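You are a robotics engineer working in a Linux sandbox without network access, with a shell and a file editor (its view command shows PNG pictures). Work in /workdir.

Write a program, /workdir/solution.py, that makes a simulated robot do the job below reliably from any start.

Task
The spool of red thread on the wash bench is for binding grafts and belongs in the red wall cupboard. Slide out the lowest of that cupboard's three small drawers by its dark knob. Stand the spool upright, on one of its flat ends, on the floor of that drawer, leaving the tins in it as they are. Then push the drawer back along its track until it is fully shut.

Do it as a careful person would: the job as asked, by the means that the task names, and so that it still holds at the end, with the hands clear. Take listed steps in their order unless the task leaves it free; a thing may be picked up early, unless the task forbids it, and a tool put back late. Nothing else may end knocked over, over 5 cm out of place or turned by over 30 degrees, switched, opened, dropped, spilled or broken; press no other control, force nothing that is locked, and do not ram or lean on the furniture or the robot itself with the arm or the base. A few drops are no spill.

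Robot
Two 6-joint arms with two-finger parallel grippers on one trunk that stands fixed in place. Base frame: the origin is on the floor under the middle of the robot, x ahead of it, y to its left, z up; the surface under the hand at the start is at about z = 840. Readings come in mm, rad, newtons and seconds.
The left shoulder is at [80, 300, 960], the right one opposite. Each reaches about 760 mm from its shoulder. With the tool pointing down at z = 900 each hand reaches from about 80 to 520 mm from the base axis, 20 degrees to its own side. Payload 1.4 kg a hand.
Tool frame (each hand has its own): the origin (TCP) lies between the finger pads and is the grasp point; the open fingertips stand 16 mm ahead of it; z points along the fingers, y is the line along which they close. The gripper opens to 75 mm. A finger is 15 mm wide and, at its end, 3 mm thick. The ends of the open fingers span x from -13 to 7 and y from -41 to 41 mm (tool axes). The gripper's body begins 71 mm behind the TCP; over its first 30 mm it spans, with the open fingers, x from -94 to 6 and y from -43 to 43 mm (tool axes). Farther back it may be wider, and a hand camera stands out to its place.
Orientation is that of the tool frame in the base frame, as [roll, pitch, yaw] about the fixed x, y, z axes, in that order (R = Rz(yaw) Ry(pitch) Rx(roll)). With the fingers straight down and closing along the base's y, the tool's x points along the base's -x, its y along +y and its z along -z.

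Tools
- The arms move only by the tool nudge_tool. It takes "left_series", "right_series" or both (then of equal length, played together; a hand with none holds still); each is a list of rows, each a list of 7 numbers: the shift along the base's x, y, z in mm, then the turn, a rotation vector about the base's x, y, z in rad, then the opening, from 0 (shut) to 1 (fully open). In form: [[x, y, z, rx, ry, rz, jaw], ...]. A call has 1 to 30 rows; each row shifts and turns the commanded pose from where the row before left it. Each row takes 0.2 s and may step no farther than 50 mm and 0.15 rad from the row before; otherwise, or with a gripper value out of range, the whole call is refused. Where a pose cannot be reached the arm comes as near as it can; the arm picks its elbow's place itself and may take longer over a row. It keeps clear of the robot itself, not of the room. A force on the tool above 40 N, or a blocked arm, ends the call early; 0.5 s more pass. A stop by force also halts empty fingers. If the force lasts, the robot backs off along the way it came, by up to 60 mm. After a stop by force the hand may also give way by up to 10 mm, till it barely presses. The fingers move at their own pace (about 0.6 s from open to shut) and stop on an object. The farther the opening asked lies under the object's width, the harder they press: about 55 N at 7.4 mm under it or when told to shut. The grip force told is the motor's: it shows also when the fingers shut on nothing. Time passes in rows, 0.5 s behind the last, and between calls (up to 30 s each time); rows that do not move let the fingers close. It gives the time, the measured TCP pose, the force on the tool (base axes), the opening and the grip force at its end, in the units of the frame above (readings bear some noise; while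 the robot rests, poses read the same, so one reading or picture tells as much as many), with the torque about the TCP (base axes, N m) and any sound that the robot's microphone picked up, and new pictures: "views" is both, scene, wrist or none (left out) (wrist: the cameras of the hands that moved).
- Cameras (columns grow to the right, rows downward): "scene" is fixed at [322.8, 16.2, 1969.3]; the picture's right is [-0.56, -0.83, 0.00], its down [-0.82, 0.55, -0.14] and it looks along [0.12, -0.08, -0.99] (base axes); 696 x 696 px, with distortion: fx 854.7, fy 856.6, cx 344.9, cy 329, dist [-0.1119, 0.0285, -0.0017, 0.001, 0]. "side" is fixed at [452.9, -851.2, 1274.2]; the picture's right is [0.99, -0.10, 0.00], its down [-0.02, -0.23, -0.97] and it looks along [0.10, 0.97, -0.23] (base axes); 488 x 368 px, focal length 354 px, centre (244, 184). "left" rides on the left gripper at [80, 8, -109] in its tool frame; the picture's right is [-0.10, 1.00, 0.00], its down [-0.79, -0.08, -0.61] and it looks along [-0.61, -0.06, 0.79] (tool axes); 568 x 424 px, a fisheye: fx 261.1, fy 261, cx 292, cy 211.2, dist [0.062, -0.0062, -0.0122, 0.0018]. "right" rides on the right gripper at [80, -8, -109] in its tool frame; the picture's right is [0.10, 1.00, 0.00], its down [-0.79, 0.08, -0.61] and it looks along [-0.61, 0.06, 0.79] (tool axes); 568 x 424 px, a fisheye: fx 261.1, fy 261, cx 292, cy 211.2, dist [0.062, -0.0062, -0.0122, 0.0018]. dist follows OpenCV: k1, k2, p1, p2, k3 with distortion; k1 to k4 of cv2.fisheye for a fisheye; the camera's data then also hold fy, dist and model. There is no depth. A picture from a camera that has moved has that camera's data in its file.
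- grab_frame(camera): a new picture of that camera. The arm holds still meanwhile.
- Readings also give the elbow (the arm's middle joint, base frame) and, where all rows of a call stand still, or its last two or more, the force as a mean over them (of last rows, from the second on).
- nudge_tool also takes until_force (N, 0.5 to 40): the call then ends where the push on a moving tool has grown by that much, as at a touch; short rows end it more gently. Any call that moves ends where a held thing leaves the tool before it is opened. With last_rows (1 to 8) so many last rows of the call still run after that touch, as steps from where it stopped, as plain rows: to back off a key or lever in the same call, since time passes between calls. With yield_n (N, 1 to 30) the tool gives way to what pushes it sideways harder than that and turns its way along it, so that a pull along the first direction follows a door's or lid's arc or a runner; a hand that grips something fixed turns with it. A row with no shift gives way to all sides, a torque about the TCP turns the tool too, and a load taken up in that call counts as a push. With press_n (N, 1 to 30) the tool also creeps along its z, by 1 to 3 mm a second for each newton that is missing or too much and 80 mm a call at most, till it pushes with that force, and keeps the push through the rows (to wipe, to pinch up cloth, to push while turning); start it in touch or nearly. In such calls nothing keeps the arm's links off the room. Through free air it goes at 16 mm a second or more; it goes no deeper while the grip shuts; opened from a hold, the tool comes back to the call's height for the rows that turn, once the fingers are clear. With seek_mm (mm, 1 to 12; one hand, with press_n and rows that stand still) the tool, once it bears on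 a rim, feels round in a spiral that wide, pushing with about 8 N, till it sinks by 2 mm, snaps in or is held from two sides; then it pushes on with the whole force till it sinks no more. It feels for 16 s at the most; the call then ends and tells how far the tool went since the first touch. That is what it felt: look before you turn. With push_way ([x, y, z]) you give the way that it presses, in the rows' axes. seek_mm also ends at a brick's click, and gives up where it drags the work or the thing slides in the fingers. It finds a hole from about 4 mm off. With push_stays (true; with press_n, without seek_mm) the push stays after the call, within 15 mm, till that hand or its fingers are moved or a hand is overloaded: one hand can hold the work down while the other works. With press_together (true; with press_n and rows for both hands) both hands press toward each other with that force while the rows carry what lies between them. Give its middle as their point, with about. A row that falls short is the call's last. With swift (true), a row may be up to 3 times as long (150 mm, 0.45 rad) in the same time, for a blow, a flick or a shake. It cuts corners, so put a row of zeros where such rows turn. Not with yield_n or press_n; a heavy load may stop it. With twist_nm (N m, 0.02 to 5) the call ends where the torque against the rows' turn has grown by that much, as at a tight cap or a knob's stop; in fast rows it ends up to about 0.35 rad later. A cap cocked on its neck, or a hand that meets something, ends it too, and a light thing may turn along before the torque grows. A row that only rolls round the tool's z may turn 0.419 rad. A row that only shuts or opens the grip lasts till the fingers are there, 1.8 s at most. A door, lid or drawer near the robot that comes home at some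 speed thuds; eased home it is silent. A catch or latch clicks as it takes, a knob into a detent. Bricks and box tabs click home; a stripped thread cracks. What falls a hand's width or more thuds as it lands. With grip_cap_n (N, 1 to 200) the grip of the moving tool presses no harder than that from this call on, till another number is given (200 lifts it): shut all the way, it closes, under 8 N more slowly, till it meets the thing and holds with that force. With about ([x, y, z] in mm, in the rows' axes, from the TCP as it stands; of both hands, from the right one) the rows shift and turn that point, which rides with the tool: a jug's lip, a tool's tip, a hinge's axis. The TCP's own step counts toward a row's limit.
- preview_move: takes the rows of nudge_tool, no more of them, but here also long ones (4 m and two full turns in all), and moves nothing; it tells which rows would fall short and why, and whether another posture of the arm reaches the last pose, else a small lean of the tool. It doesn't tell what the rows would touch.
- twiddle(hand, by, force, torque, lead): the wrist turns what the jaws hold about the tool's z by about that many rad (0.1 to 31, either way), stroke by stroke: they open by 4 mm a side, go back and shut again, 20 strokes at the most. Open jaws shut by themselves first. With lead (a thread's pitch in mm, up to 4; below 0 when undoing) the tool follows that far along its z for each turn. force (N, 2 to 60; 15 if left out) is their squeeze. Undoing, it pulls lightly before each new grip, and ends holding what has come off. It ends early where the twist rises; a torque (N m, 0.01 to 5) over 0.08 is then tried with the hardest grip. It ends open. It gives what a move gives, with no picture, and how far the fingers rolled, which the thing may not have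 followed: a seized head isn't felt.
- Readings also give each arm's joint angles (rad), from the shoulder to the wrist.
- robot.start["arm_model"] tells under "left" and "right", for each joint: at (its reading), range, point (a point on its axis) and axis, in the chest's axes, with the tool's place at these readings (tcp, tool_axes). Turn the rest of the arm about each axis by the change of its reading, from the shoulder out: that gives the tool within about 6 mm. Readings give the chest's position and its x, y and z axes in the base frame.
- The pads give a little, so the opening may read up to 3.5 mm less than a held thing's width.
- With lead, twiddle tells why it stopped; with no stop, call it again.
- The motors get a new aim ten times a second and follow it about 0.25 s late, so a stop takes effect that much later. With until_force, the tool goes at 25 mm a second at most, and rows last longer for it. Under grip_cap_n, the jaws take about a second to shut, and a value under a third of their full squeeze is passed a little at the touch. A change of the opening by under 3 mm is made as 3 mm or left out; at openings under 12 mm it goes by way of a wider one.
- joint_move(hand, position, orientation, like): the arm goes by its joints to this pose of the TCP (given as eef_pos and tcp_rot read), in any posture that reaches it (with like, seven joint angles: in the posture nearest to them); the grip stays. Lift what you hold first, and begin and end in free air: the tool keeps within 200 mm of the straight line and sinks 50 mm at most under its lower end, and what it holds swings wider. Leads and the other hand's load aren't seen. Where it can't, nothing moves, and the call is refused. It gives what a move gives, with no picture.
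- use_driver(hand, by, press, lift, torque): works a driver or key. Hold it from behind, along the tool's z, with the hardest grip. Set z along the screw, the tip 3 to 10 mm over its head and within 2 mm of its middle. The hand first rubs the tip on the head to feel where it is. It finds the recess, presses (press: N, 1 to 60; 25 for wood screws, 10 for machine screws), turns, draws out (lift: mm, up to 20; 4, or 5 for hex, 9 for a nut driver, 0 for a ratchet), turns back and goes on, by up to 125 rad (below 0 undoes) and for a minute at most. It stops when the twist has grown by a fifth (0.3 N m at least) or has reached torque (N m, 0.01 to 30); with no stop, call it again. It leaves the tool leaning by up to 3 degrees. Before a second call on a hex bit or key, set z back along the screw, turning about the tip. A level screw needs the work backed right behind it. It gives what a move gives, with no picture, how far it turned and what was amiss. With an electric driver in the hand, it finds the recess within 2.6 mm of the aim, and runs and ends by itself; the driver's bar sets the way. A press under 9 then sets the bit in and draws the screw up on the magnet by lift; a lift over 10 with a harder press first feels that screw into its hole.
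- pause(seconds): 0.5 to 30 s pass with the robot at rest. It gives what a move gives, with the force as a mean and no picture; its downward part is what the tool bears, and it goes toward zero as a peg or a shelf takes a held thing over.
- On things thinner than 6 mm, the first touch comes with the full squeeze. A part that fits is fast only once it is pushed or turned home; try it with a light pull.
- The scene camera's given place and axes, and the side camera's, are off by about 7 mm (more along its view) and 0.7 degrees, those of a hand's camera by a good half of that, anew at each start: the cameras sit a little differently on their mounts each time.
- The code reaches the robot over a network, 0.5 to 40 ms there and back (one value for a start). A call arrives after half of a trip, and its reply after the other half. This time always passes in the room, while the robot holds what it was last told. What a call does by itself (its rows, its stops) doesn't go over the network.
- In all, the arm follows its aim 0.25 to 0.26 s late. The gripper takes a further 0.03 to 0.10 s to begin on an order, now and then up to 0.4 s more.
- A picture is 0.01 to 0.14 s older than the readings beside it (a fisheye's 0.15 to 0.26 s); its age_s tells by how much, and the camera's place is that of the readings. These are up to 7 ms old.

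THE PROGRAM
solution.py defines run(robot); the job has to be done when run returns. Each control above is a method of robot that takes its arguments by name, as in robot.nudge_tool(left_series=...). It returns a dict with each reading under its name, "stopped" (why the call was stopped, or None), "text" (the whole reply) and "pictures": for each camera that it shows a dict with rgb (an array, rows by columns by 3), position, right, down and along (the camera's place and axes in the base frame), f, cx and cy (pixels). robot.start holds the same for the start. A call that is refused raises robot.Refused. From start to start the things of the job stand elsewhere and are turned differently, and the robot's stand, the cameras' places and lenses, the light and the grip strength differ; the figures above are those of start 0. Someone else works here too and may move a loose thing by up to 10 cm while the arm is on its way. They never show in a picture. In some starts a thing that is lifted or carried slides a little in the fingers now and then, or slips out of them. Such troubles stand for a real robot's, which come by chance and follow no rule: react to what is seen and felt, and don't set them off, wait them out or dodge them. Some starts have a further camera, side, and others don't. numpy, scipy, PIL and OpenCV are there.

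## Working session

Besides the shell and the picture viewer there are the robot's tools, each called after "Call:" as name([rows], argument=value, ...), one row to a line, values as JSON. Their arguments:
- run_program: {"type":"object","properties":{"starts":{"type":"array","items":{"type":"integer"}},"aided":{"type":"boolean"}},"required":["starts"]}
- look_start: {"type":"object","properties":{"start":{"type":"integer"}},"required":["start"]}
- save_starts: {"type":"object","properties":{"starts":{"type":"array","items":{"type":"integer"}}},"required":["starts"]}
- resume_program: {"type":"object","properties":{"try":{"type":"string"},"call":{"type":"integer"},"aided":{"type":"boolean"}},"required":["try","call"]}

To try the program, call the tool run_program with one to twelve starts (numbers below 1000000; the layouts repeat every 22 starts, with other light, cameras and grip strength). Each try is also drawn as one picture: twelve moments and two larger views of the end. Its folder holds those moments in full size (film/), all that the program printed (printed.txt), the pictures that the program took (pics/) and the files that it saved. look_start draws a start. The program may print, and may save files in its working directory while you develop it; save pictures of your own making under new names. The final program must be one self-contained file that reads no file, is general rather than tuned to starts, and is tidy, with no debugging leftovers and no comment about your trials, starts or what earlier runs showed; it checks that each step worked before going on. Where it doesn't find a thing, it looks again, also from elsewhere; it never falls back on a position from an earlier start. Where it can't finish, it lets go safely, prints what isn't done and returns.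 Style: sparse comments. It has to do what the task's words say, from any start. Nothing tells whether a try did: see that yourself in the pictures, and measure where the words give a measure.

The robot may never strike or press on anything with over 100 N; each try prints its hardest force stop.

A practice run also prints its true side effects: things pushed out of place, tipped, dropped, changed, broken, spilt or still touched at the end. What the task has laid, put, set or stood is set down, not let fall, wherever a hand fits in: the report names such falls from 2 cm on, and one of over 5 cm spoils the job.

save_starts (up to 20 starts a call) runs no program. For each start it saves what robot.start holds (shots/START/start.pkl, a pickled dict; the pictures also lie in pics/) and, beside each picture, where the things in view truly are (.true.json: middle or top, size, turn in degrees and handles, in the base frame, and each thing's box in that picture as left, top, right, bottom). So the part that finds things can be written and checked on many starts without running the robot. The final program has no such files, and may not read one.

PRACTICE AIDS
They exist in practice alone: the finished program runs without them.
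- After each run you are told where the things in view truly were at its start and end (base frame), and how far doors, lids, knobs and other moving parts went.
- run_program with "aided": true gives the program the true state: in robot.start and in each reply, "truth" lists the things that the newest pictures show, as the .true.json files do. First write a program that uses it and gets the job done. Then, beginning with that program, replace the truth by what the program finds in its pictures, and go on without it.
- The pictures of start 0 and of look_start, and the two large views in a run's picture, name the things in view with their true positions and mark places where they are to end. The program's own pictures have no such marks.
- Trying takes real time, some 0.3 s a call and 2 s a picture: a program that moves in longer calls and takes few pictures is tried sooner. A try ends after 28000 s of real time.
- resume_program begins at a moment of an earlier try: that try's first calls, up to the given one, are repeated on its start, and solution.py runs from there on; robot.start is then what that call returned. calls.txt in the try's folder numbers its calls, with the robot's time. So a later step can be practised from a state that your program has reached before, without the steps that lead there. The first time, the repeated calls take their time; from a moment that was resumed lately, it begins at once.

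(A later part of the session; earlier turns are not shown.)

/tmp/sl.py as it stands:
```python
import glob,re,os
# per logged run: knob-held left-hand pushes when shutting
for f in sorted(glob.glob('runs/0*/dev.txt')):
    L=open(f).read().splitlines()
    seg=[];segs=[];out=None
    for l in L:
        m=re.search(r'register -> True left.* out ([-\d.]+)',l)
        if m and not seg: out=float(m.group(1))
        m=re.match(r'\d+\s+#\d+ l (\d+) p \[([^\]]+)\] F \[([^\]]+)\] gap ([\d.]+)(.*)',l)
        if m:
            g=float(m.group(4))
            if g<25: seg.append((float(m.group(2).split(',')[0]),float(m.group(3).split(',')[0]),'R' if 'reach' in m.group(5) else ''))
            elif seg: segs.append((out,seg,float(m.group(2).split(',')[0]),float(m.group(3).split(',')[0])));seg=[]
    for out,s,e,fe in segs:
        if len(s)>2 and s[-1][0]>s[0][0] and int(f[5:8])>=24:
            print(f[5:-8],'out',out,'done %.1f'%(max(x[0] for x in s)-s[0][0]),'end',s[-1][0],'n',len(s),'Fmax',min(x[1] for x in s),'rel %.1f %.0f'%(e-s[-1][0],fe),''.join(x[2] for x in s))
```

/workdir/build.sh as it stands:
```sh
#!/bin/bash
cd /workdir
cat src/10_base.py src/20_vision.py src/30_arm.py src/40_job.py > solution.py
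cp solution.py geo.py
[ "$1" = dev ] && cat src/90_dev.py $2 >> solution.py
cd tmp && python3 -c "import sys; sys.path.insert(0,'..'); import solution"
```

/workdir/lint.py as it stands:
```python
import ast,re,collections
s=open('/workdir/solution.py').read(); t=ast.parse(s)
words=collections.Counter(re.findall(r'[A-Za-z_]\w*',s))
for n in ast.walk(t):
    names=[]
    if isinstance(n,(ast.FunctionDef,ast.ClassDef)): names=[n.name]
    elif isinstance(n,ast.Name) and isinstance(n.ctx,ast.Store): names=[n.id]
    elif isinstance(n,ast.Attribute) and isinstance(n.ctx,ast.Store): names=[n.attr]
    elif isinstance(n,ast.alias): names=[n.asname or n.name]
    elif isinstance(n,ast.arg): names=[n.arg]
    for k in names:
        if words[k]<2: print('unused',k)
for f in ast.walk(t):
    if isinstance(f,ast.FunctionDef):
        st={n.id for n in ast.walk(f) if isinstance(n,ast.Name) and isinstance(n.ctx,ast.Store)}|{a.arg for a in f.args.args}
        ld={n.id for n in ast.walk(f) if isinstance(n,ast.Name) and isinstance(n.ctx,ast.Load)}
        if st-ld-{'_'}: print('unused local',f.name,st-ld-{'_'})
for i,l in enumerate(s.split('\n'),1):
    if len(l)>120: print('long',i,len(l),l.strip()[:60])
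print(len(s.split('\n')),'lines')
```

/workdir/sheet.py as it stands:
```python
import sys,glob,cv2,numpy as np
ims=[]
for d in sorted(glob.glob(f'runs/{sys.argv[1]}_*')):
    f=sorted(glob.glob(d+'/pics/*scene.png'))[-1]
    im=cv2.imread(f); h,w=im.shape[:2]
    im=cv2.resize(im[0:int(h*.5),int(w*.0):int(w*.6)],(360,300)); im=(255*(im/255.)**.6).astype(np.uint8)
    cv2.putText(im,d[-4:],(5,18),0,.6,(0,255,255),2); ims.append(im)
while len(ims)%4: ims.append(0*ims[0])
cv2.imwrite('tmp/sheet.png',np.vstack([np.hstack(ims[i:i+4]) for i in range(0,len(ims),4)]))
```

```bash
cd /workdir; python3 /tmp/sl.py | grep ^046; for d in runs/046_*; do echo $d $(grep -c RAISED $d/dev.txt) raised, $(grep -c "reach" $d/dev.txt) short, $(grep -c thud $d/dev.txt) thud, $(grep -o "leaves.*" $d/dev.txt | tr '\n' ' ') "|" $(grep "register -> " $d/dev.txt | grep -c False) "unregistered |" $(grep "register -> True left" $d/dev.txt | grep -o "out [-0-9.]*" | tr '\n' ' '); grep "best_fit" $d/dev.txt | tail -1 | grep -o "\[\[.*\]\]"; done
```

```text
046_start700 out 160.4 done 159.4 end 652.3 n 11 Fmax -23.7 rel 4.5 -8 
046_start702 out 160.3 done 159.1 end 602.1 n 10 Fmax -22.7 rel -1.4 -0 
046_start708 out 159.8 done 161.1 end 579.4 n 11 Fmax -21.5 rel 3.3 -12 
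046_start714 out 158.6 done 160.2 end 646.7 n 11 Fmax -19.0 rel 2.5 -4 
046_start715 out 159.4 done 159.9 end 645.7 n 10 Fmax -19.0 rel 4.1 -0 
046_start722 out 159.4 done 159.3 end 653.7 n 11 Fmax -23.3 rel 3.8 -5 
046_start724 out 159.4 done 159.3 end 602.6 n 10 Fmax -22.8 rel -1.5 -4 
046_start744 out 160.2 done 159.4 end 654.3 n 10 Fmax -21.8 rel 3.2 -8 
runs/046_start700 0 raised, 0 short, 0 thud, leaves 211 n 1 | 0 unregistered | out 0.0 out 0.0 out 0.0 out 159.9 out 160.4 out 160.4 out 0.8
[[70. 72.] [40. 42.] [31. 31.]]
runs/046_start702 0 raised, 1 short, 1 thud, leaves 84 n 573 | 0 unregistered | out -0.0 out 0.0 out 0.0 out 160.2 out 160.3 out 160.3 out 0.7
[[70. 72.] [40. 42.] [30. 30.]]
runs/046_start708 0 raised, 0 short, 0 thud, leaves 93 n 856 | 0 unregistered | out 0.0 out 0.0 out 0.0 out 160.4 out 159.8 out 159.8 out 0.7
[[69. 72.] [40. 42.] [30. 30.]]
runs/046_start714 0 raised, 1 short, 0 thud, leaves 151 n 200 | 0 unregistered | out 0.0 out 0.0 out 0.0 out 158.4 out 158.6 out 158.6 out 0.7
[[69. 72.] [40. 42.] [31. 31.]]
runs/046_start715 0 raised, 1 short, 1 thud, leaves 218 n 870 | 0 unregistered | out 0.0 out 0.0 out 0.0 out 159.1 out 159.4 out 159.4 out 0.7
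[[70. 72.] [40. 42.] [31. 31.]]
runs/046_start722 0 raised, 0 short, 0 thud, leaves 171 n 91 | 0 unregistered | out 0.0 out 0.0 out 0.0 out 158.9 out 159.4 out 159.4 out 0.6
[[70. 72.] [39. 42.] [31. 31.]]
runs/046_start724 0 raised, 1 short, 1 thud, leaves 75 n 770 | 0 unregistered | out -0.0 out 0.0 out 0.0 out 160.1 out 159.4 out 159.4 out 0.7
[[70. 72.] [40. 42.] [31. 31.]]
runs/046_start744 0 raised, 0 short, 1 thud, leaves 172 n 60 | 0 unregistered | out -0.0 out 0.0 out 0.0 out 160.2 out 160.2 out 160.2 out 0.7
[[69. 72.] [40. 42.] [31. 31.]]
```

```bash
cd /workdir && ./build.sh && python3 lint.py && diff old/final3.py solution.py; grep -nE "open\(|pickle|truth|print\(" solution.py
```

```text
1080 lines
21d20
< LEVEL = np.array([[0.0, 0.0, 1.0], [0.0, 1.0, 0.0], [-1.0, 0.0, 0.0]])
37c36
< FULL_GAP, KNOB_GAP, RELEASE_GAP = 75.0, 56.0, 48.0
---
> FULL_GAP, NARROW_GAP, RELEASE_GAP = 75.0, 56.0, 48.0
415a415
> KNOB_AXES = aim(0, 96 * DEG)  # pointing a little upward adds to the reach
624c624
<             left.travel((cupboard.origin + [-170, aside, 0], LEVEL))
---
>             left.travel((cupboard.origin + [-170, aside, 0], KNOB_AXES))
634c634
<             self.left.settle(self.cupboard.knob + [-distance - back, aside, 0], LEVEL, tolerance=5, pace=25)
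---
>             self.left.settle(self.cupboard.knob + [-distance - back, aside, 0], KNOB_AXES, tolerance=5, pace=25)
642c642
<             left.jaw = KNOB_GAP / FULL_GAP
---
>             left.jaw = NARROW_GAP / FULL_GAP
644c644
<             left.settle(self.cupboard.knob - 22 * AHEAD, LEVEL)
---
>             left.settle(self.cupboard.knob - 22 * AHEAD, KNOB_AXES)
646c646
<             left.settle(self.cupboard.knob + 3 * AHEAD, LEVEL, pace=8)
---
>             left.settle(self.cupboard.knob + 3 * AHEAD, KNOB_AXES, pace=8)
650c650
<             left.grip(KNOB_GAP)
---
>             self.release_knob()
652a653,660
>     def release_knob(self):
>         for _ in range(3):
>             if self.left.gap > 40:
>                 return
>             with contextlib.suppress(Stopped):
>                 self.left.grip(NARROW_GAP)
>         raise Failed("the fingers did not open")
> 
665,666c673,674
<                 done, before = (left.p - start) @ way, done
<                 stalls = stalls + 1 if done - before < 1.3 and done > length - 8 else 0
---
>                 done, before = max(done, (left.p - start) @ way), done
>                 stalls = stalls + 1 if done - before < 1.3 and done > length - 16 else 0
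670c678
<         left.grip(KNOB_GAP)
---
>         self.release_knob()
691,692c699
<         if left.gap < 40:
<             left.grip(KNOB_GAP)
---
>         self.release_knob()
916c923,927
<         spool = self.close_in(*self.find_spool())
---
>         spool, clutter = self.find_spool()
>         by_plant = spool.upright and self.leaves.query(spool.centre[:2])[0] < 85
>         gap = NARROW_GAP if by_plant else FULL_GAP
>         arm.jaw = gap / FULL_GAP
>         spool = self.close_in(spool, clutter)
919c930
<             arm.grip(FULL_GAP)
---
>             arm.grip(gap)
1079:    print("Not done: " + "; ".join(undone) if undone else "Done: the spool stands in the drawer, and that is shut.")
```

```bash
cd /workdir && cp solution.py old/final4.py && mkdir -p old/src9 && cp src/[1-4]0_*.py old/src9/ && md5sum solution.py; grep -h "reach" runs/046_*/dev.txt | cut -c1-210; python3 -c "
import numpy as np; from scipy.spatial import cKDTree
t=cKDTree(np.zeros((0,2))); print(t.query([1,2])[0], t.query_ball_point(np.ones((3,2)),25,return_length=True))"
```

```text
4fd302849aaadd8f9c2e80330b764bb0  solution.py
163   #105 l 4 p [600.7, 22.3, 1152.0] F [-0.2, -0.9, 0.0] gap 56.1  ["left hand out of reach, approached as far as the arm can: row 1 (row 1: the arm can't take that pose from this posture; short by 0.0 mm and
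49   #25 l 4 p [484.1, -28.0, 1165.4] F [0.1, 1.9, -0.2] gap 56.1  ["left hand out of reach, approached as far as the arm can: row 1 (row 1: the arm can't take that pose from this posture; short by 0.0 mm and 0
50   #25 l 4 p [483.5, -28.7, 1164.8] F [-0.1, 1.7, 0.3] gap 55.9  ["left hand out of reach, approached as far as the arm can: row 1 (row 1: the arm can't take that pose from this posture; short by 0.0 mm and 0
162   #102 l 4 p [601.1, 22.6, 1153.4] F [-3.8, 2.6, -0.8] gap 56.0  ["left hand out of reach, approached as far as the arm can: row 1 (row 1: the arm can't take that pose from this posture; short by 0.0 mm and
inf [0 0 0]
```

Call:
run_program(starts=[5044,5045,5046,5047,5048,5049,5050,5051,5052,5053,5054])

```text
start 5044: the program ran to its end; ended at 170 s after 106 calls; force stops 0; side effects: none; picture: runs/047_start5044/film.png
truly, at the start (base frame, mm): grafting drawer middle [692.0, 20.0, 1158.0], slid to 0.0 (shut 0.0, open 158.0); thread spool middle [476.0, -237.0, 862.0], turned -178.0 degrees; soap tablet middle [409.0, -305.0, 849.0], turned -54.0 degrees; soap tablet middle [409.0, -250.0, 849.0], turned -66.0 degrees; soap tablet middle [339.0, -305.0, 849.0], turned -78.0 degrees; soap tablet middle [339.0, -250.0, 849.0], turned -90.0 degrees; well pump switch middle [476.0, 375.0, 752.0], turned to -30.0 degrees (shut -30.0, open 30.0); priming cock middle [515.0, 482.0, 830.0], turned to -0.0 degrees (shut 0.0, open 90.0); peg drawer middle [523.0, -406.0, 702.0], slid to 0.0 (shut 0.0, open 360.0); dish cloth middle [440.0, -566.0, 841.0], its own corners [[308.0, -494.0, 841.0], [309.0, -498.0, 843.0], [569.0, -498.0, 843.0], [570.0, -497.0, 841.0]], 53% lying open; pot of basil middle [710.0, -471.0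, 965.0], turned -90.0 degrees
truly, at the end (base frame, mm): grafting drawer middle [692.0, 20.0, 1158.0], slid to -0.0 (shut 0.0, open 158.0); thread spool middle [719.0, -72.0, 1161.0], turned 144.0 degrees; soap tablet middle [409.0, -305.0, 849.0], turned -54.0 degrees; soap tablet middle [339.0, -305.0, 849.0], turned -78.0 degrees; soap tablet middle [409.0, -250.0, 849.0], turned -66.0 degrees; soap tablet middle [339.0, -250.0, 849.0], turned -90.0 degrees; dish cloth middle [440.0, -566.0, 841.0], its own corners [[308.0, -494.0, 841.0], [309.0, -498.0, 843.0], [569.0, -498.0, 843.0], [570.0, -497.0, 841.0]], 53% lying open; peg drawer middle [523.0, -406.0, 702.0], slid to 0.0 (shut 0.0, open 360.0); pot of basil middle [710.0, -471.0, 965.0], turned -90.0 degrees; plant tag drawer middle [692.0, 20.0, 1247.0], slid to 0.0 (shut 0.0, open 158.0); well pump switch middle [476.0, 375.0, 752.0], turned to -30.0 degrees (shut -30.0, open 30.0); priming cock middle [515.0, 482.0, 830.0], turned to -0.0 degrees (shut 0.0, open 90.0); button drawer middle [736.0, -283.0, 1276.0], slid to 0.0 (shut 0.0, open 115.0); elastic drawer middle [736.0, -398.0, 1276.0], slid to 0.0 (shut 0.0, open 115.0); raffia drawer middle [692.0, 20.0, 1335.0], slid to 0.0 (shut 0.0, open 158.0); thimble drawer middle [736.0, -513.0, 1276.0], slid to 0.0 (shut 0.0, open 115.0)
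truly, parts that move: grafting drawer slides from 0 (shut) to 158 (open) mm: 0 at the start, 0 to 158.4 on the way, -0 at the end; well pump switch turns from -30 (shut) to 30 (open) degrees: -30 at the start, -30 to -30 on the way, -30 at the end; priming cock turns from 0 (shut) to 90 (open) degrees: -0 at the start, -0 to -0 on the way, -0 at the end; peg drawer slides from 0 (shut) to 360 (open) mm: 0 at the start, 0 to 0 on the way, 0 at the end; plant tag drawer slides from 0 (shut) to 158 (open) mm: 0 at the start, 0 to 0 on the way, 0 at the end; raffia drawer slides from 0 (shut) to 158 (open) mm: 0 at the start, 0 to 0 on the way, 0 at the end; button drawer slides from 0 (shut) to 115 (open) mm: 0 at the start, 0 to 0 on the way, 0 at the end; elastic drawer slides from 0 (shut) to 115 (open) mm: 0 at the start, 0 to 0 on the way, 0 at the end
Done: the spool stands in the drawer, and that is shut.

start 5045: the program ran to its end; ended at 162 s after 105 calls; force stops 0; side effects: none; picture: runs/047_start5045/film.png
truly, at the start (base frame, mm): grafting drawer middle [692.0, 20.0, 1158.0], slid to 0.0 (shut 0.0, open 158.0); thread spool middle [682.0, -296.0, 862.0], turned -5.0 degrees; soap tablet middle [390.0, -331.0, 849.0], turned -90.0 degrees; soap tablet middle [460.0, -331.0, 849.0], turned -66.0 degrees; soap tablet middle [390.0, -386.0, 849.0], turned -78.0 degrees; soap tablet middle [460.0, -386.0, 849.0], turned -54.0 degrees; well pump switch middle [476.0, 375.0, 752.0], turned to -30.0 degrees (shut -30.0, open 30.0); priming cock middle [515.0, 482.0, 830.0], turned to -0.0 degrees (shut 0.0, open 90.0); peg drawer middle [523.0, -406.0, 702.0], slid to 0.0 (shut 0.0, open 360.0); dish cloth middle [440.0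, -566.0, 841.0], its own corners [[308.0, -494.0, 841.0], [309.0, -498.0, 843.0], [569.0, -498.0, 843.0], [570.0, -497.0, 841.0]], 53% lying open; pot of basil middle [710.0, -471.0, 965.0], turned -90.0 degrees
truly, at the end (base frame, mm): grafting drawer middle [692.0, 20.0, 1158.0], slid to -0.0 (shut 0.0, open 158.0); thread spool middle [708.0, -81.0, 1161.0], turned -2.0 degrees; soap tablet middle [390.0, -331.0, 849.0], turned -90.0 degrees; soap tablet middle [390.0, -386.0, 849.0], turned -78.0 degrees; soap tablet middle [460.0, -331.0, 849.0], turned -66.0 degrees; soap tablet middle [460.0, -386.0, 849.0], turned -54.0 degrees; dish cloth middle [440.0, -566.0, 841.0], its own corners [[308.0, -494.0, 841.0], [309.0, -498.0, 843.0], [569.0, -498.0, 843.0], [570.0, -497.0, 841.0]], 53% lying open; peg drawer middle [523.0, -406.0, 702.0], slid to 0.0 (shut 0.0, open 360.0); pot of basil middle [710.0, -471.0, 965.0], turned -90.0 degrees; plant tag drawer middle [692.0, 20.0, 1247.0], slid to 0.0 (shut 0.0, open 158.0); well pump switch middle [476.0, 375.0, 752.0], turned to -30.0 degrees (shut -30.0, open 30.0); priming cock middle [515.0, 482.0, 830.0], turned to -0.0 degrees (shut 0.0, open 90.0); button drawer middle [736.0, -283.0, 1276.0], slid to 0.0 (shut 0.0, open 115.0); elastic drawer middle [736.0, -398.0, 1276.0], slid to 0.0 (shut 0.0, open 115.0); raffia drawer middle [692.0, 20.0, 1335.0], slid to 0.0 (shut 0.0, open 158.0)
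truly, parts that move: grafting drawer slides from 0 (shut) to 158 (open) mm: 0 at the start, 0 to 158.4 on the way, -0 at the end; well pump switch turns from -30 (shut) to 30 (open) degrees: -30 at the start, -30 to -30 on the way, -30 at the end; priming cock turns from 0 (shut) to 90 (open) degrees: -0 at the start, -0 to -0 on the way, -0 at the end; peg drawer slides from 0 (shut) to 360 (open) mm: 0 at the start, 0 to 0 on the way, 0 at the end; plant tag drawer slides from 0 (shut) to 158 (open) mm: 0 at the start, 0 to 0 on the way, 0 at the end; raffia drawer slides from 0 (shut) to 158 (open) mm: 0 at the start, 0 to 0 on the way, 0 at the end; button drawer slides from 0 (shut) to 115 (open) mm: 0 at the start, 0 to 0 on the way, 0 at the end; elastic drawer slides from 0 (shut) to 115 (open) mm: 0 at the start, 0 to 0 on the way, 0 at the end
Done: the spool stands in the drawer, and that is shut.

start 5046: the program ran to its end; ended at 172 s after 107 calls; force stops 0; side effects: none; picture: runs/047_start5046/film.png
truly, at the start (base frame, mm): grafting drawer middle [692.0, 20.0, 1158.0], slid to 0.0 (shut 0.0, open 158.0); thread spool middle [727.0, -216.0, 862.0], turned -89.0 degrees; soap tablet middle [483.0, -305.0, 849.0], turned -78.0 degrees; soap tablet middle [483.0, -250.0, 849.0], turned -90.0 degrees; soap tablet middle [553.0, -305.0, 849.0], turned -54.0 degrees; soap tablet middle [553.0, -250.0, 849.0], turned -66.0 degrees; well pump switch middle [476.0, 375.0, 752.0], turned to -30.0 degrees (shut -30.0, open 30.0); priming cock middle [515.0, 482.0, 830.0], turned to -0.0 degrees (shut 0.0, open 90.0); peg drawer middle [523.0, -406.0, 702.0], slid to 0.0 (shut 0.0, open 360.0); dish cloth middle [440.0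, -566.0, 841.0], its own corners [[308.0, -494.0, 841.0], [309.0, -498.0, 843.0], [569.0, -498.0, 843.0], [570.0, -497.0, 841.0]], 53% lying open; pot of basil middle [710.0, -471.0, 965.0], turned -90.0 degrees
truly, at the end (base frame, mm): grafting drawer middle [692.0, 20.0, 1158.0], slid to 0.0 (shut 0.0, open 158.0); thread spool middle [716.0, -75.0, 1161.0], turned -115.0 degrees; soap tablet middle [483.0, -305.0, 849.0], turned -78.0 degrees; soap tablet middle [483.0, -250.0, 849.0], turned -90.0 degrees; soap tablet middle [553.0, -305.0, 849.0], turned -54.0 degrees; soap tablet middle [553.0, -250.0, 849.0], turned -66.0 degrees; dish cloth middle [440.0, -566.0, 841.0], its own corners [[308.0, -494.0, 841.0], [309.0, -498.0, 843.0], [569.0, -498.0, 843.0], [570.0, -497.0, 841.0]], 53% lying open; peg drawer middle [523.0, -406.0, 702.0], slid to 0.0 (shut 0.0, open 360.0); pot of basil middle [710.0, -471.0, 965.0], turned -90.0 degrees; plant tag drawer middle [692.0, 20.0, 1247.0], slid to 0.0 (shut 0.0, open 158.0); well pump switch middle [476.0, 375.0, 752.0], turned to -30.0 degrees (shut -30.0, open 30.0); priming cock middle [515.0, 482.0, 830.0], turned to -0.0 degrees (shut 0.0, open 90.0); raffia drawer middle [692.0, 20.0, 1335.0], slid to 0.0 (shut 0.0, open 158.0); button drawer middle [736.0, -283.0, 1276.0], slid to 0.0 (shut 0.0, open 115.0); elastic drawer middle [736.0, -398.0, 1276.0], slid to 0.0 (shut 0.0, open 115.0)
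truly, parts that move: grafting drawer slides from 0 (shut) to 158 (open) mm: 0 at the start, 0 to 158.4 on the way, 0 at the end; well pump switch turns from -30 (shut) to 30 (open) degrees: -30 at the start, -30 to -30 on the way, -30 at the end; priming cock turns from 0 (shut) to 90 (open) degrees: -0 at the start, -0 to -0 on the way, -0 at the end; peg drawer slides from 0 (shut) to 360 (open) mm: 0 at the start, 0 to 0 on the way, 0 at the end; plant tag drawer slides from 0 (shut) to 158 (open) mm: 0 at the start, 0 to 0 on the way, 0 at the end; raffia drawer slides from 0 (shut) to 158 (open) mm: 0 at the start, 0 to 0 on the way, 0 at the end; button drawer slides from 0 (shut) to 115 (open) mm: 0 at the start, 0 to 0 on the way, 0 at the end; elastic drawer slides from 0 (shut) to 115 (open) mm: 0 at the start, 0 to 0 on the way, 0 at the end
Done: the spool stands in the drawer, and that is shut.

start 5047: the program ran to its end; ended at 173 s after 113 calls; force stops 0; side effects: none; picture: runs/047_start5047/film.png
truly, at the start (base frame, mm): grafting drawer middle [692.0, 20.0, 1158.0], slid to 0.0 (shut 0.0, open 158.0); thread spool middle [625.0, -248.0, 862.0], turned 10.0 degrees; grafting drawer top [730.0, 20.0, 1139.0], turned -90.0 degrees; soap tablet middle [425.0, -305.0, 849.0], turned -54.0 degrees; soap tablet middle [355.0, -305.0, 849.0], turned -78.0 degrees; soap tablet middle [425.0, -250.0, 849.0], turned -66.0 degrees; soap tablet middle [355.0, -250.0, 849.0], turned -90.0 degrees; well pump switch middle [476.0, 375.0, 752.0], turned to -30.0 degrees (shut -30.0, open 30.0); priming cock middle [515.0, 482.0, 830.0], turned to -0.0 degrees (shut 0.0, open 90.0); peg drawer middle [523.0, -406.0, 702.0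], slid to 0.0 (shut 0.0, open 360.0); dish cloth middle [440.0, -566.0, 841.0], its own corners [[308.0, -494.0, 841.0], [309.0, -498.0, 843.0], [569.0, -498.0, 843.0], [570.0, -497.0, 841.0]], 53% lying open; pot of basil middle [710.0, -471.0, 965.0], turned -90.0 degrees
truly, at the end (base frame, mm): grafting drawer middle [692.0, 20.0, 1158.0], slid to -0.0 (shut 0.0, open 158.0); thread spool middle [712.0, -78.0, 1161.0], turned -12.0 degrees; soap tablet middle [355.0, -305.0, 849.0], turned -78.0 degrees; soap tablet middle [425.0, -305.0, 849.0], turned -54.0 degrees; soap tablet middle [355.0, -250.0, 849.0], turned -90.0 degrees; soap tablet middle [425.0, -250.0, 849.0], turned -66.0 degrees; dish cloth middle [440.0, -566.0, 841.0], its own corners [[308.0, -494.0, 841.0], [309.0, -498.0, 843.0], [569.0, -498.0, 843.0], [570.0, -497.0, 841.0]], 53% lying open; peg drawer middle [523.0, -406.0, 702.0], slid to 0.0 (shut 0.0, open 360.0); pot of basil middle [710.0, -471.0, 965.0], turned -90.0 degrees; plant tag drawer middle [692.0, 20.0, 1247.0], slid to 0.0 (shut 0.0, open 158.0); well pump switch middle [476.0, 375.0, 752.0], turned to -30.0 degrees (shut -30.0, open 30.0); priming cock middle [515.0, 482.0, 830.0], turned to -0.0 degrees (shut 0.0, open 90.0); button drawer middle [736.0, -283.0, 1276.0], slid to 0.0 (shut 0.0, open 115.0); raffia drawer middle [692.0, 20.0, 1335.0], slid to 0.0 (shut 0.0, open 158.0); elastic drawer middle [736.0, -398.0, 1276.0], slid to 0.0 (shut 0.0, open 115.0)
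truly, parts that move: grafting drawer slides from 0 (shut) to 158 (open) mm: 0 at the start, 0 to 158.4 on the way, -0 at the end; well pump switch turns from -30 (shut) to 30 (open) degrees: -30 at the start, -30 to -30 on the way, -30 at the end; priming cock turns from 0 (shut) to 90 (open) degrees: -0 at the start, -0 to -0 on the way, -0 at the end; peg drawer slides from 0 (shut) to 360 (open) mm: 0 at the start, 0 to 0 on the way, 0 at the end; plant tag drawer slides from 0 (shut) to 158 (open) mm: 0 at the start, 0 to 0 on the way, 0 at the end; raffia drawer slides from 0 (shut) to 158 (open) mm: 0 at the start, 0 to 0 on the way, 0 at the end; button drawer slides from 0 (shut) to 115 (open) mm: 0 at the start, 0 to 0 on the way, 0 at the end; elastic drawer slides from 0 (shut) to 115 (open) mm: 0 at the start, 0 to 0 on the way, 0 at the end
Done: the spool stands in the drawer, and that is shut.

start 5048: the program ran to its end; ended at 173 s after 109 calls; force stops 0; side effects: none; picture: runs/047_start5048/film.png
truly, at the start (base frame, mm): grafting drawer middle [742.0, -30.0, 1158.0], slid to 0.0 (shut 0.0, open 158.0); thread spool middle [637.0, -320.0, 862.0], turned -86.0 degrees; soap tablet middle [440.0, -414.0, 849.0], turned -90.0 degrees; soap tablet middle [510.0, -414.0, 849.0], turned -66.0 degrees; soap tablet middle [440.0, -469.0, 849.0], turned -78.0 degrees; well pump switch middle [526.0, 325.0, 752.0], turned to -30.0 degrees (shut -30.0, open 30.0); soap tablet middle [510.0, -469.0, 849.0], turned -54.0 degrees; priming cock middle [565.0, 432.0, 830.0], turned to -0.0 degrees (shut 0.0, open 90.0); peg drawer middle [573.0, -456.0, 702.0], slid to 0.0 (shut 0.0, open 360.0); dish cloth middle [490.0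, -616.0, 841.0], its own corners [[358.0, -544.0, 841.0], [359.0, -548.0, 843.0], [619.0, -548.0, 843.0], [620.0, -547.0, 841.0]], 53% lying open; hand pump lever middle [220.0, 636.0, 993.0], turned to -0.0 degrees (shut 0.0, open 35.0); pot of basil middle [760.0, -521.0, 965.0], turned -90.0 degrees; suction valve middle [385.0, 600.0, 580.0], turned to 90.0 degrees (shut 0.0, open 90.0)
truly, at the end (base frame, mm): grafting drawer middle [742.0, -30.0, 1158.0], slid to -0.0 (shut 0.0, open 158.0); thread spool middle [776.0, -124.0, 1161.0], turned -72.0 degrees; soap tablet middle [440.0, -414.0, 849.0], turned -90.0 degrees; soap tablet middle [510.0, -414.0, 849.0], turned -66.0 degrees; soap tablet middle [440.0, -469.0, 849.0], turned -78.0 degrees; soap tablet middle [510.0, -469.0, 849.0], turned -54.0 degrees; dish cloth middle [490.0, -616.0, 841.0], its own corners [[358.0, -544.0, 841.0], [359.0, -548.0, 843.0], [619.0, -548.0, 843.0], [620.0, -547.0, 841.0]], 53% lying open; well pump switch middle [526.0, 325.0, 752.0], turned to -30.0 degrees (shut -30.0, open 30.0); priming cock middle [565.0, 432.0, 830.0], turned to -0.0 degrees (shut 0.0, open 90.0); peg drawer middle [573.0, -456.0, 702.0], slid to 0.0 (shut 0.0, open 360.0); pot of basil middle [760.0, -521.0, 965.0], turned -90.0 degrees
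truly, parts that move: grafting drawer slides from 0 (shut) to 158 (open) mm: 0 at the start, 0 to 158.4 on the way, -0 at the end; well pump switch turns from -30 (shut) to 30 (open) degrees: -30 at the start, -30 to -30 on the way, -30 at the end; priming cock turns from 0 (shut) to 90 (open) degrees: -0 at the start, -0 to -0 on the way, -0 at the end; peg drawer slides from 0 (shut) to 360 (open) mm: 0 at the start, 0 to 0 on the way, 0 at the end; hand pump lever turns from 0 (shut) to 35 (open) degrees: -0 at the start, -0 to -0 on the way, -0 at the end; suction valve turns from 0 (shut) to 90 (open) degrees: 90 at the start, 90 to 90 on the way, 90 at the end; plant tag drawer slides from 0 (shut) to 158 (open) mm: 0 at the start, 0 to 0 on the way, 0 at the end; raffia drawer slides from 0 (shut) to 158 (open) mm: 0 at the start, 0 to 0 on the way, 0 at the end
Done: the spool stands in the drawer, and that is shut.

start 5049: the program ran to its end; ended at 185 s after 117 calls; force stops 0; side effects: none; picture: runs/047_start5049/film.png
truly, at the start (base frame, mm): grafting drawer middle [742.0, -30.0, 1158.0], slid to 0.0 (shut 0.0, open 158.0); thread spool middle [584.0, -263.0, 862.0], turned 129.0 degrees; soap tablet middle [440.0, -363.0, 849.0], turned -90.0 degrees; soap tablet middle [440.0, -418.0, 849.0], turned -78.0 degrees; soap tablet middle [510.0, -363.0, 849.0], turned -66.0 degrees; soap tablet middle [510.0, -418.0, 849.0], turned -54.0 degrees; well pump switch middle [526.0, 325.0, 752.0], turned to -30.0 degrees (shut -30.0, open 30.0); peg drawer middle [573.0, -456.0, 702.0], slid to 0.0 (shut 0.0, open 360.0); dish cloth middle [490.0, -616.0, 841.0], its own corners [[358.0, -544.0, 841.0], [359.0, -548.0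, 843.0], [619.0, -548.0, 843.0], [620.0, -547.0, 841.0]], 53% lying open; hand pump lever middle [220.0, 636.0, 993.0], turned to -0.0 degrees (shut 0.0, open 35.0); pot of basil middle [760.0, -521.0, 965.0], turned -90.0 degrees; suction valve middle [385.0, 600.0, 580.0], turned to 90.0 degrees (shut 0.0, open 90.0)
truly, at the end (base frame, mm): grafting drawer middle [742.0, -30.0, 1158.0], slid to -0.0 (shut 0.0, open 158.0); thread spool middle [779.0, -122.0, 1161.0], turned 124.0 degrees; soap tablet middle [440.0, -363.0, 849.0], turned -90.0 degrees; soap tablet middle [440.0, -418.0, 849.0], turned -78.0 degrees; soap tablet middle [510.0, -363.0, 849.0], turned -66.0 degrees; soap tablet middle [510.0, -418.0, 849.0], turned -54.0 degrees; dish cloth middle [490.0, -616.0, 841.0], its own corners [[358.0, -544.0, 841.0], [359.0, -548.0, 843.0], [619.0, -548.0, 843.0], [620.0, -547.0, 841.0]], 53% lying open; well pump switch middle [526.0, 325.0, 752.0], turned to -30.0 degrees (shut -30.0, open 30.0); priming cock middle [565.0, 432.0, 830.0], turned to -0.0 degrees (shut 0.0, open 90.0); peg drawer middle [573.0, -456.0, 702.0], slid to 0.0 (shut 0.0, open 360.0); pot of basil middle [760.0, -521.0, 965.0], turned -90.0 degrees; plant tag drawer middle [742.0, -30.0, 1247.0], slid to 0.0 (shut 0.0, open 158.0); button drawer middle [786.0, -333.0, 1276.0], slid to 0.0 (shut 0.0, open 115.0)
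truly, parts that move: grafting drawer slides from 0 (shut) to 158 (open) mm: 0 at the start, 0 to 158.4 on the way, -0 at the end; well pump switch turns from -30 (shut) to 30 (open) degrees: -30 at the start, -30 to -30 on the way, -30 at the end; peg drawer slides from 0 (shut) to 360 (open) mm: 0 at the start, 0 to 0 on the way, 0 at the end; hand pump lever turns from 0 (shut) to 35 (open) degrees: -0 at the start, -0 to -0 on the way, -0 at the end; suction valve turns from 0 (shut) to 90 (open) degrees: 90 at the start, 90 to 90 on the way, 90 at the end; plant tag drawer slides from 0 (shut) to 158 (open) mm: 0 at the start, 0 to 0 on the way, 0 at the end; raffia drawer slides from 0 (shut) to 158 (open) mm: 0 at the start, 0 to 0 on the way, 0 at the end; button drawer slides from 0 (shut) to 115 (open) mm: 0 at the start, 0 to 0 on the way, 0 at the end
Done: the spool stands in the drawer, and that is shut.

start 5050: the program ran to its end; ended at 161 s after 103 calls; force stops 0; side effects: none; picture: runs/047_start5050/film.png
truly, at the start (base frame, mm): grafting drawer middle [692.0, 20.0, 1158.0], slid to 0.0 (shut 0.0, open 158.0); thread spool middle [602.0, -219.0, 862.0], turned 150.0 degrees; soap tablet middle [443.0, -305.0, 849.0], turned -78.0 degrees; soap tablet middle [443.0, -250.0, 849.0], turned -90.0 degrees; soap tablet middle [513.0, -305.0, 849.0], turned -54.0 degrees; soap tablet middle [513.0, -250.0, 849.0], turned -66.0 degrees; well pump switch middle [476.0, 375.0, 752.0], turned to -30.0 degrees (shut -30.0, open 30.0); priming cock middle [515.0, 482.0, 830.0], turned to -0.0 degrees (shut 0.0, open 90.0); peg drawer middle [523.0, -406.0, 702.0], slid to 0.0 (shut 0.0, open 360.0); dish cloth middle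 [440.0, -566.0, 841.0], its own corners [[308.0, -494.0, 841.0], [309.0, -498.0, 843.0], [569.0, -498.0, 843.0], [570.0, -497.0, 841.0]], 53% lying open; pot of basil middle [710.0, -471.0, 965.0], turned -90.0 degrees
truly, at the end (base frame, mm): grafting drawer middle [692.0, 20.0, 1158.0], slid to -0.0 (shut 0.0, open 158.0); thread spool middle [721.0, -74.0, 1161.0], turned 145.0 degrees; soap tablet middle [443.0, -305.0, 849.0], turned -78.0 degrees; soap tablet middle [443.0, -250.0, 849.0], turned -90.0 degrees; soap tablet middle [513.0, -305.0, 849.0], turned -54.0 degrees; soap tablet middle [513.0, -250.0, 849.0], turned -66.0 degrees; dish cloth middle [440.0, -566.0, 841.0], its own corners [[308.0, -494.0, 841.0], [309.0, -498.0, 843.0], [569.0, -498.0, 843.0], [570.0, -497.0, 841.0]], 53% lying open; peg drawer middle [523.0, -406.0, 702.0], slid to 0.0 (shut 0.0, open 360.0); pot of basil middle [710.0, -471.0, 965.0], turned -90.0 degrees; plant tag drawer middle [692.0, 20.0, 1247.0], slid to 0.0 (shut 0.0, open 158.0); well pump switch middle [476.0, 375.0, 752.0], turned to -30.0 degrees (shut -30.0, open 30.0); priming cock middle [515.0, 482.0, 830.0], turned to -0.0 degrees (shut 0.0, open 90.0); button drawer middle [736.0, -283.0, 1276.0], slid to 0.0 (shut 0.0, open 115.0); elastic drawer middle [736.0, -398.0, 1276.0], slid to 0.0 (shut 0.0, open 115.0); raffia drawer middle [692.0, 20.0, 1335.0], slid to 0.0 (shut 0.0, open 158.0); thimble drawer middle [736.0, -513.0, 1276.0], slid to 0.0 (shut 0.0, open 115.0)
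truly, parts that move: grafting drawer slides from 0 (shut) to 158 (open) mm: 0 at the start, 0 to 158.4 on the way, -0 at the end; well pump switch turns from -30 (shut) to 30 (open) degrees: -30 at the start, -30 to -30 on the way, -30 at the end; priming cock turns from 0 (shut) to 90 (open) degrees: -0 at the start, -0 to -0 on the way, -0 at the end; peg drawer slides from 0 (shut) to 360 (open) mm: 0 at the start, 0 to 0 on the way, 0 at the end; plant tag drawer slides from 0 (shut) to 158 (open) mm: 0 at the start, 0 to 0 on the way, 0 at the end; raffia drawer slides from 0 (shut) to 158 (open) mm: 0 at the start, 0 to 0 on the way, 0 at the end; button drawer slides from 0 (shut) to 115 (open) mm: 0 at the start, 0 to 0 on the way, 0 at the end; elastic drawer slides from 0 (shut) to 115 (open) mm: 0 at the start, 0 to 0 on the way, 0 at the end
Done: the spool stands in the drawer, and that is shut.

start 5051: the program ran to its end; ended at 180 s after 111 calls; force stops 0; side effects: none; picture: runs/047_start5051/film.png
truly, at the start (base frame, mm): grafting drawer middle [692.0, -30.0, 1158.0], slid to 0.0 (shut 0.0, open 158.0); thread spool middle [779.0, -279.0, 862.0], turned -111.0 degrees; soap tablet middle [545.0, -300.0, 849.0], turned -90.0 degrees; soap tablet middle [545.0, -355.0, 849.0], turned -78.0 degrees; well pump switch middle [476.0, 325.0, 752.0], turned to -30.0 degrees (shut -30.0, open 30.0); priming cock middle [515.0, 432.0, 830.0], turned to -0.0 degrees (shut 0.0, open 90.0); soap tablet middle [615.0, -300.0, 849.0], turned -66.0 degrees; soap tablet middle [615.0, -355.0, 849.0], turned -54.0 degrees; peg drawer middle [523.0, -456.0, 702.0], slid to 0.0 (shut 0.0, open 360.0); dish cloth middle [440.0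, -616.0, 841.0], its own corners [[308.0, -544.0, 841.0], [309.0, -548.0, 843.0], [569.0, -548.0, 843.0], [570.0, -547.0, 841.0]], 53% lying open; pot of basil middle [710.0, -521.0, 965.0], turned -90.0 degrees; hand pump lever middle [170.0, 636.0, 993.0], turned to -0.0 degrees (shut 0.0, open 35.0); suction valve middle [335.0, 600.0, 580.0], turned to 90.0 degrees (shut 0.0, open 90.0)
truly, at the end (base frame, mm): grafting drawer middle [692.0, -30.0, 1158.0], slid to -0.0 (shut 0.0, open 158.0); thread spool middle [716.0, -124.0, 1161.0], turned -109.0 degrees; soap tablet middle [545.0, -355.0, 849.0], turned -78.0 degrees; soap tablet middle [545.0, -300.0, 849.0], turned -90.0 degrees; soap tablet middle [615.0, -355.0, 849.0], turned -54.0 degrees; soap tablet middle [615.0, -300.0, 849.0], turned -66.0 degrees; dish cloth middle [440.0, -616.0, 841.0], its own corners [[308.0, -544.0, 841.0], [309.0, -548.0, 843.0], [569.0, -548.0, 843.0], [570.0, -547.0, 841.0]], 53% lying open; priming cock middle [515.0, 432.0, 830.0], turned to -0.0 degrees (shut 0.0, open 90.0); well pump switch middle [476.0, 325.0, 752.0], turned to -30.0 degrees (shut -30.0, open 30.0); peg drawer middle [523.0, -456.0, 702.0], slid to 0.0 (shut 0.0, open 360.0); pot of basil middle [710.0, -521.0, 965.0], turned -90.0 degrees; plant tag drawer middle [692.0, -30.0, 1247.0], slid to 0.0 (shut 0.0, open 158.0); button drawer middle [736.0, -333.0, 1276.0], slid to 0.0 (shut 0.0, open 115.0); elastic drawer middle [736.0, -448.0, 1276.0], slid to 0.0 (shut 0.0, open 115.0)
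truly, parts that move: grafting drawer slides from 0 (shut) to 158 (open) mm: 0 at the start, 0 to 158.4 on the way, -0 at the end; well pump switch turns from -30 (shut) to 30 (open) degrees: -30 at the start, -30 to -30 on the way, -30 at the end; priming cock turns from 0 (shut) to 90 (open) degrees: -0 at the start, -0 to -0 on the way, -0 at the end; peg drawer slides from 0 (shut) to 360 (open) mm: 0 at the start, 0 to 0 on the way, 0 at the end; hand pump lever turns from 0 (shut) to 35 (open) degrees: -0 at the start, -0 to -0 on the way, -0 at the end; suction valve turns from 0 (shut) to 90 (open) degrees: 90 at the start, 90 to 90 on the way, 90 at the end; plant tag drawer slides from 0 (shut) to 158 (open) mm: 0 at the start, 0 to 0 on the way, 0 at the end; button drawer slides from 0 (shut) to 115 (open) mm: 0 at the start, 0 to 0 on the way, 0 at the end
Done: the spool stands in the drawer, and that is shut.

start 5052: the program ran to its end; ended at 177 s after 114 calls; force stops 0; side effects: none; picture: runs/047_start5052/film.png
truly, at the start (base frame, mm): grafting drawer middle [692.0, 20.0, 1158.0], slid to 0.0 (shut 0.0, open 158.0); thread spool middle [617.0, -254.0, 862.0], turned 36.0 degrees; soap tablet middle [390.0, -294.0, 849.0], turned -90.0 degrees; soap tablet middle [390.0, -349.0, 849.0], turned -78.0 degrees; soap tablet middle [460.0, -294.0, 849.0], turned -66.0 degrees; soap tablet middle [460.0, -349.0, 849.0], turned -54.0 degrees; well pump switch middle [476.0, 375.0, 752.0], turned to -30.0 degrees (shut -30.0, open 30.0); priming cock middle [515.0, 482.0, 830.0], turned to -0.0 degrees (shut 0.0, open 90.0); peg drawer middle [523.0, -406.0, 702.0], slid to 0.0 (shut 0.0, open 360.0); dish cloth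 middle [440.0, -566.0, 841.0], its own corners [[308.0, -494.0, 841.0], [309.0, -498.0, 843.0], [569.0, -498.0, 843.0], [570.0, -497.0, 841.0]], 53% lying open; pot of basil middle [710.0, -471.0, 965.0], turned -90.0 degrees
truly, at the end (base frame, mm): grafting drawer middle [692.0, 20.0, 1158.0], slid to -0.0 (shut 0.0, open 158.0); thread spool middle [707.0, -79.0, 1161.0], turned 5.0 degrees; soap tablet middle [390.0, -349.0, 849.0], turned -78.0 degrees; soap tablet middle [390.0, -294.0, 849.0], turned -90.0 degrees; soap tablet middle [460.0, -349.0, 849.0], turned -54.0 degrees; soap tablet middle [460.0, -294.0, 849.0], turned -66.0 degrees; dish cloth middle [440.0, -566.0, 841.0], its own corners [[308.0, -494.0, 841.0], [309.0, -498.0, 843.0], [569.0, -498.0, 843.0], [570.0, -497.0, 841.0]], 53% lying open; peg drawer middle [523.0, -406.0, 702.0], slid to 0.0 (shut 0.0, open 360.0); pot of basil middle [710.0, -471.0, 965.0], turned -90.0 degrees; plant tag drawer middle [692.0, 20.0, 1247.0], slid to 0.0 (shut 0.0, open 158.0); well pump switch middle [476.0, 375.0, 752.0], turned to -30.0 degrees (shut -30.0, open 30.0); priming cock middle [515.0, 482.0, 830.0], turned to -0.0 degrees (shut 0.0, open 90.0); button drawer middle [736.0, -283.0, 1276.0], slid to 0.0 (shut 0.0, open 115.0); elastic drawer middle [736.0, -398.0, 1276.0], slid to 0.0 (shut 0.0, open 115.0); raffia drawer middle [692.0, 20.0, 1335.0], slid to 0.0 (shut 0.0, open 158.0)
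truly, parts that move: grafting drawer slides from 0 (shut) to 158 (open) mm: 0 at the start, 0 to 158.4 on the way, -0 at the end; well pump switch turns from -30 (shut) to 30 (open) degrees: -30 at the start, -30 to -30 on the way, -30 at the end; priming cock turns from 0 (shut) to 90 (open) degrees: -0 at the start, -0 to -0 on the way, -0 at the end; peg drawer slides from 0 (shut) to 360 (open) mm: 0 at the start, 0 to 0 on the way, 0 at the end; plant tag drawer slides from 0 (shut) to 158 (open) mm: 0 at the start, 0 to 0 on the way, 0 at the end; raffia drawer slides from 0 (shut) to 158 (open) mm: 0 at the start, 0 to 0 on the way, 0 at the end; button drawer slides from 0 (shut) to 115 (open) mm: 0 at the start, 0 to 0 on the way, 0 at the end; elastic drawer slides from 0 (shut) to 115 (open) mm: 0 at the start, 0 to 0 on the way, 0 at the end
Done: the spool stands in the drawer, and that is shut.

start 5053: the program ran to its end; ended at 180 s after 117 calls; force stops 0; side effects: none; picture: runs/047_start5053/film.png
truly, at the start (base frame, mm): grafting drawer middle [692.0, 20.0, 1158.0], slid to 0.0 (shut 0.0, open 158.0); thread spool middle [668.0, -288.0, 862.0], turned -7.0 degrees; soap tablet middle [427.0, -305.0, 849.0], turned -78.0 degrees; soap tablet middle [427.0, -250.0, 849.0], turned -90.0 degrees; soap tablet middle [497.0, -305.0, 849.0], turned -54.0 degrees; soap tablet middle [497.0, -250.0, 849.0], turned -66.0 degrees; well pump switch middle [476.0, 375.0, 752.0], turned to -30.0 degrees (shut -30.0, open 30.0); priming cock middle [515.0, 482.0, 830.0], turned to -0.0 degrees (shut 0.0, open 90.0); peg drawer middle [523.0, -406.0, 702.0], slid to 0.0 (shut 0.0, open 360.0); dish cloth middle [440.0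, -566.0, 841.0], its own corners [[308.0, -494.0, 841.0], [309.0, -498.0, 843.0], [569.0, -498.0, 843.0], [570.0, -497.0, 841.0]], 53% lying open; pot of basil middle [710.0, -471.0, 965.0], turned -90.0 degrees
truly, at the end (base frame, mm): grafting drawer middle [692.0, 20.0, 1158.0], slid to -0.0 (shut 0.0, open 158.0); thread spool middle [729.0, -76.0, 1161.0], turned -1.0 degrees; soap tablet middle [427.0, -305.0, 849.0], turned -78.0 degrees; soap tablet middle [427.0, -250.0, 849.0], turned -90.0 degrees; soap tablet middle [497.0, -305.0, 849.0], turned -54.0 degrees; soap tablet middle [497.0, -250.0, 849.0], turned -66.0 degrees; dish cloth middle [440.0, -566.0, 841.0], its own corners [[308.0, -494.0, 841.0], [309.0, -498.0, 843.0], [569.0, -498.0, 843.0], [570.0, -497.0, 841.0]], 53% lying open; peg drawer middle [523.0, -406.0, 702.0], slid to 0.0 (shut 0.0, open 360.0); pot of basil middle [710.0, -471.0, 965.0], turned -90.0 degrees; plant tag drawer middle [692.0, 20.0, 1247.0], slid to 0.0 (shut 0.0, open 158.0); well pump switch middle [476.0, 375.0, 752.0], turned to -30.0 degrees (shut -30.0, open 30.0); button drawer middle [736.0, -283.0, 1276.0], slid to 0.0 (shut 0.0, open 115.0); elastic drawer middle [736.0, -398.0, 1276.0], slid to 0.0 (shut 0.0, open 115.0); raffia drawer middle [692.0, 20.0, 1335.0], slid to 0.0 (shut 0.0, open 158.0)
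truly, parts that move: grafting drawer slides from 0 (shut) to 158 (open) mm: 0 at the start, 0 to 158.4 on the way, -0 at the end; well pump switch turns from -30 (shut) to 30 (open) degrees: -30 at the start, -30 to -30 on the way, -30 at the end; priming cock turns from 0 (shut) to 90 (open) degrees: -0 at the start, -0 to -0 on the way, -0 at the end; peg drawer slides from 0 (shut) to 360 (open) mm: 0 at the start, 0 to 0 on the way, 0 at the end; plant tag drawer slides from 0 (shut) to 158 (open) mm: 0 at the start, 0 to 0 on the way, 0 at the end; raffia drawer slides from 0 (shut) to 158 (open) mm: 0 at the start, 0 to 0 on the way, 0 at the end; button drawer slides from 0 (shut) to 115 (open) mm: 0 at the start, 0 to 0 on the way, 0 at the end; elastic drawer slides from 0 (shut) to 115 (open) mm: 0 at the start, 0 to 0 on the way, 0 at the end
Done: the spool stands in the drawer, and that is shut.

start 5054: the program ran to its end; ended at 167 s after 105 calls; force stops 0; side effects: none; picture: runs/047_start5054/film.png
truly, at the start (base frame, mm): grafting drawer middle [692.0, 20.0, 1158.0], slid to 0.0 (shut 0.0, open 158.0); thread spool middle [518.0, -217.0, 862.0], turned 93.0 degrees; soap tablet middle [390.0, -282.0, 849.0], turned -90.0 degrees; soap tablet middle [390.0, -337.0, 849.0], turned -78.0 degrees; soap tablet middle [460.0, -282.0, 849.0], turned -66.0 degrees; soap tablet middle [460.0, -337.0, 849.0], turned -54.0 degrees; well pump switch middle [476.0, 375.0, 752.0], turned to -30.0 degrees (shut -30.0, open 30.0); priming cock middle [515.0, 482.0, 830.0], turned to -0.0 degrees (shut 0.0, open 90.0); peg drawer middle [523.0, -406.0, 702.0], slid to 0.0 (shut 0.0, open 360.0); dish cloth middle [440.0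, -566.0, 841.0], its own corners [[308.0, -494.0, 841.0], [309.0, -498.0, 843.0], [569.0, -498.0, 843.0], [570.0, -497.0, 841.0]], 53% lying open; pot of basil middle [710.0, -471.0, 965.0], turned -90.0 degrees
truly, at the end (base frame, mm): grafting drawer middle [692.0, 20.0, 1158.0], slid to -0.0 (shut 0.0, open 158.0); thread spool middle [720.0, -75.0, 1161.0], turned 94.0 degrees; soap tablet middle [390.0, -337.0, 849.0], turned -78.0 degrees; soap tablet middle [390.0, -282.0, 849.0], turned -90.0 degrees; soap tablet middle [460.0, -337.0, 849.0], turned -54.0 degrees; soap tablet middle [460.0, -282.0, 849.0], turned -66.0 degrees; dish cloth middle [440.0, -566.0, 841.0], its own corners [[308.0, -494.0, 841.0], [309.0, -498.0, 843.0], [569.0, -498.0, 843.0], [570.0, -497.0, 841.0]], 53% lying open; peg drawer middle [523.0, -406.0, 702.0], slid to 0.0 (shut 0.0, open 360.0); pot of basil middle [710.0, -471.0, 965.0], turned -90.0 degrees; plant tag drawer middle [692.0, 20.0, 1247.0], slid to 0.0 (shut 0.0, open 158.0); well pump switch middle [476.0, 375.0, 752.0], turned to -30.0 degrees (shut -30.0, open 30.0); priming cock middle [515.0, 482.0, 830.0], turned to -0.0 degrees (shut 0.0, open 90.0); button drawer middle [736.0, -283.0, 1276.0], slid to 0.0 (shut 0.0, open 115.0); elastic drawer middle [736.0, -398.0, 1276.0], slid to 0.0 (shut 0.0, open 115.0); raffia drawer middle [692.0, 20.0, 1335.0], slid to 0.0 (shut 0.0, open 158.0)
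truly, parts that move: grafting drawer slides from 0 (shut) to 158 (open) mm: 0 at the start, 0 to 158.4 on the way, -0 at the end; well pump switch turns from -30 (shut) to 30 (open) degrees: -30 at the start, -30 to -30 on the way, -30 at the end; priming cock turns from 0 (shut) to 90 (open) degrees: -0 at the start, -0 to -0 on the way, -0 at the end; peg drawer slides from 0 (shut) to 360 (open) mm: 0 at the start, 0 to 0 on the way, 0 at the end; plant tag drawer slides from 0 (shut) to 158 (open) mm: 0 at the start, 0 to 0 on the way, 0 at the end; raffia drawer slides from 0 (shut) to 158 (open) mm: 0 at the start, 0 to 0 on the way, 0 at the end; button drawer slides from 0 (shut) to 115 (open) mm: 0 at the start, 0 to 0 on the way, 0 at the end; elastic drawer slides from 0 (shut) to 115 (open) mm: 0 at the start, 0 to 0 on the way, 0 at the end
Done: the spool stands in the drawer, and that is shut.
```

```bash
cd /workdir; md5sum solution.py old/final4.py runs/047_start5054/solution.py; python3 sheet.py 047
```

```text
4fd302849aaadd8f9c2e80330b764bb0  solution.py
4fd302849aaadd8f9c2e80330b764bb0  old/final4.py
4fd302849aaadd8f9c2e80330b764bb0  runs/047_start5054/solution.py
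```

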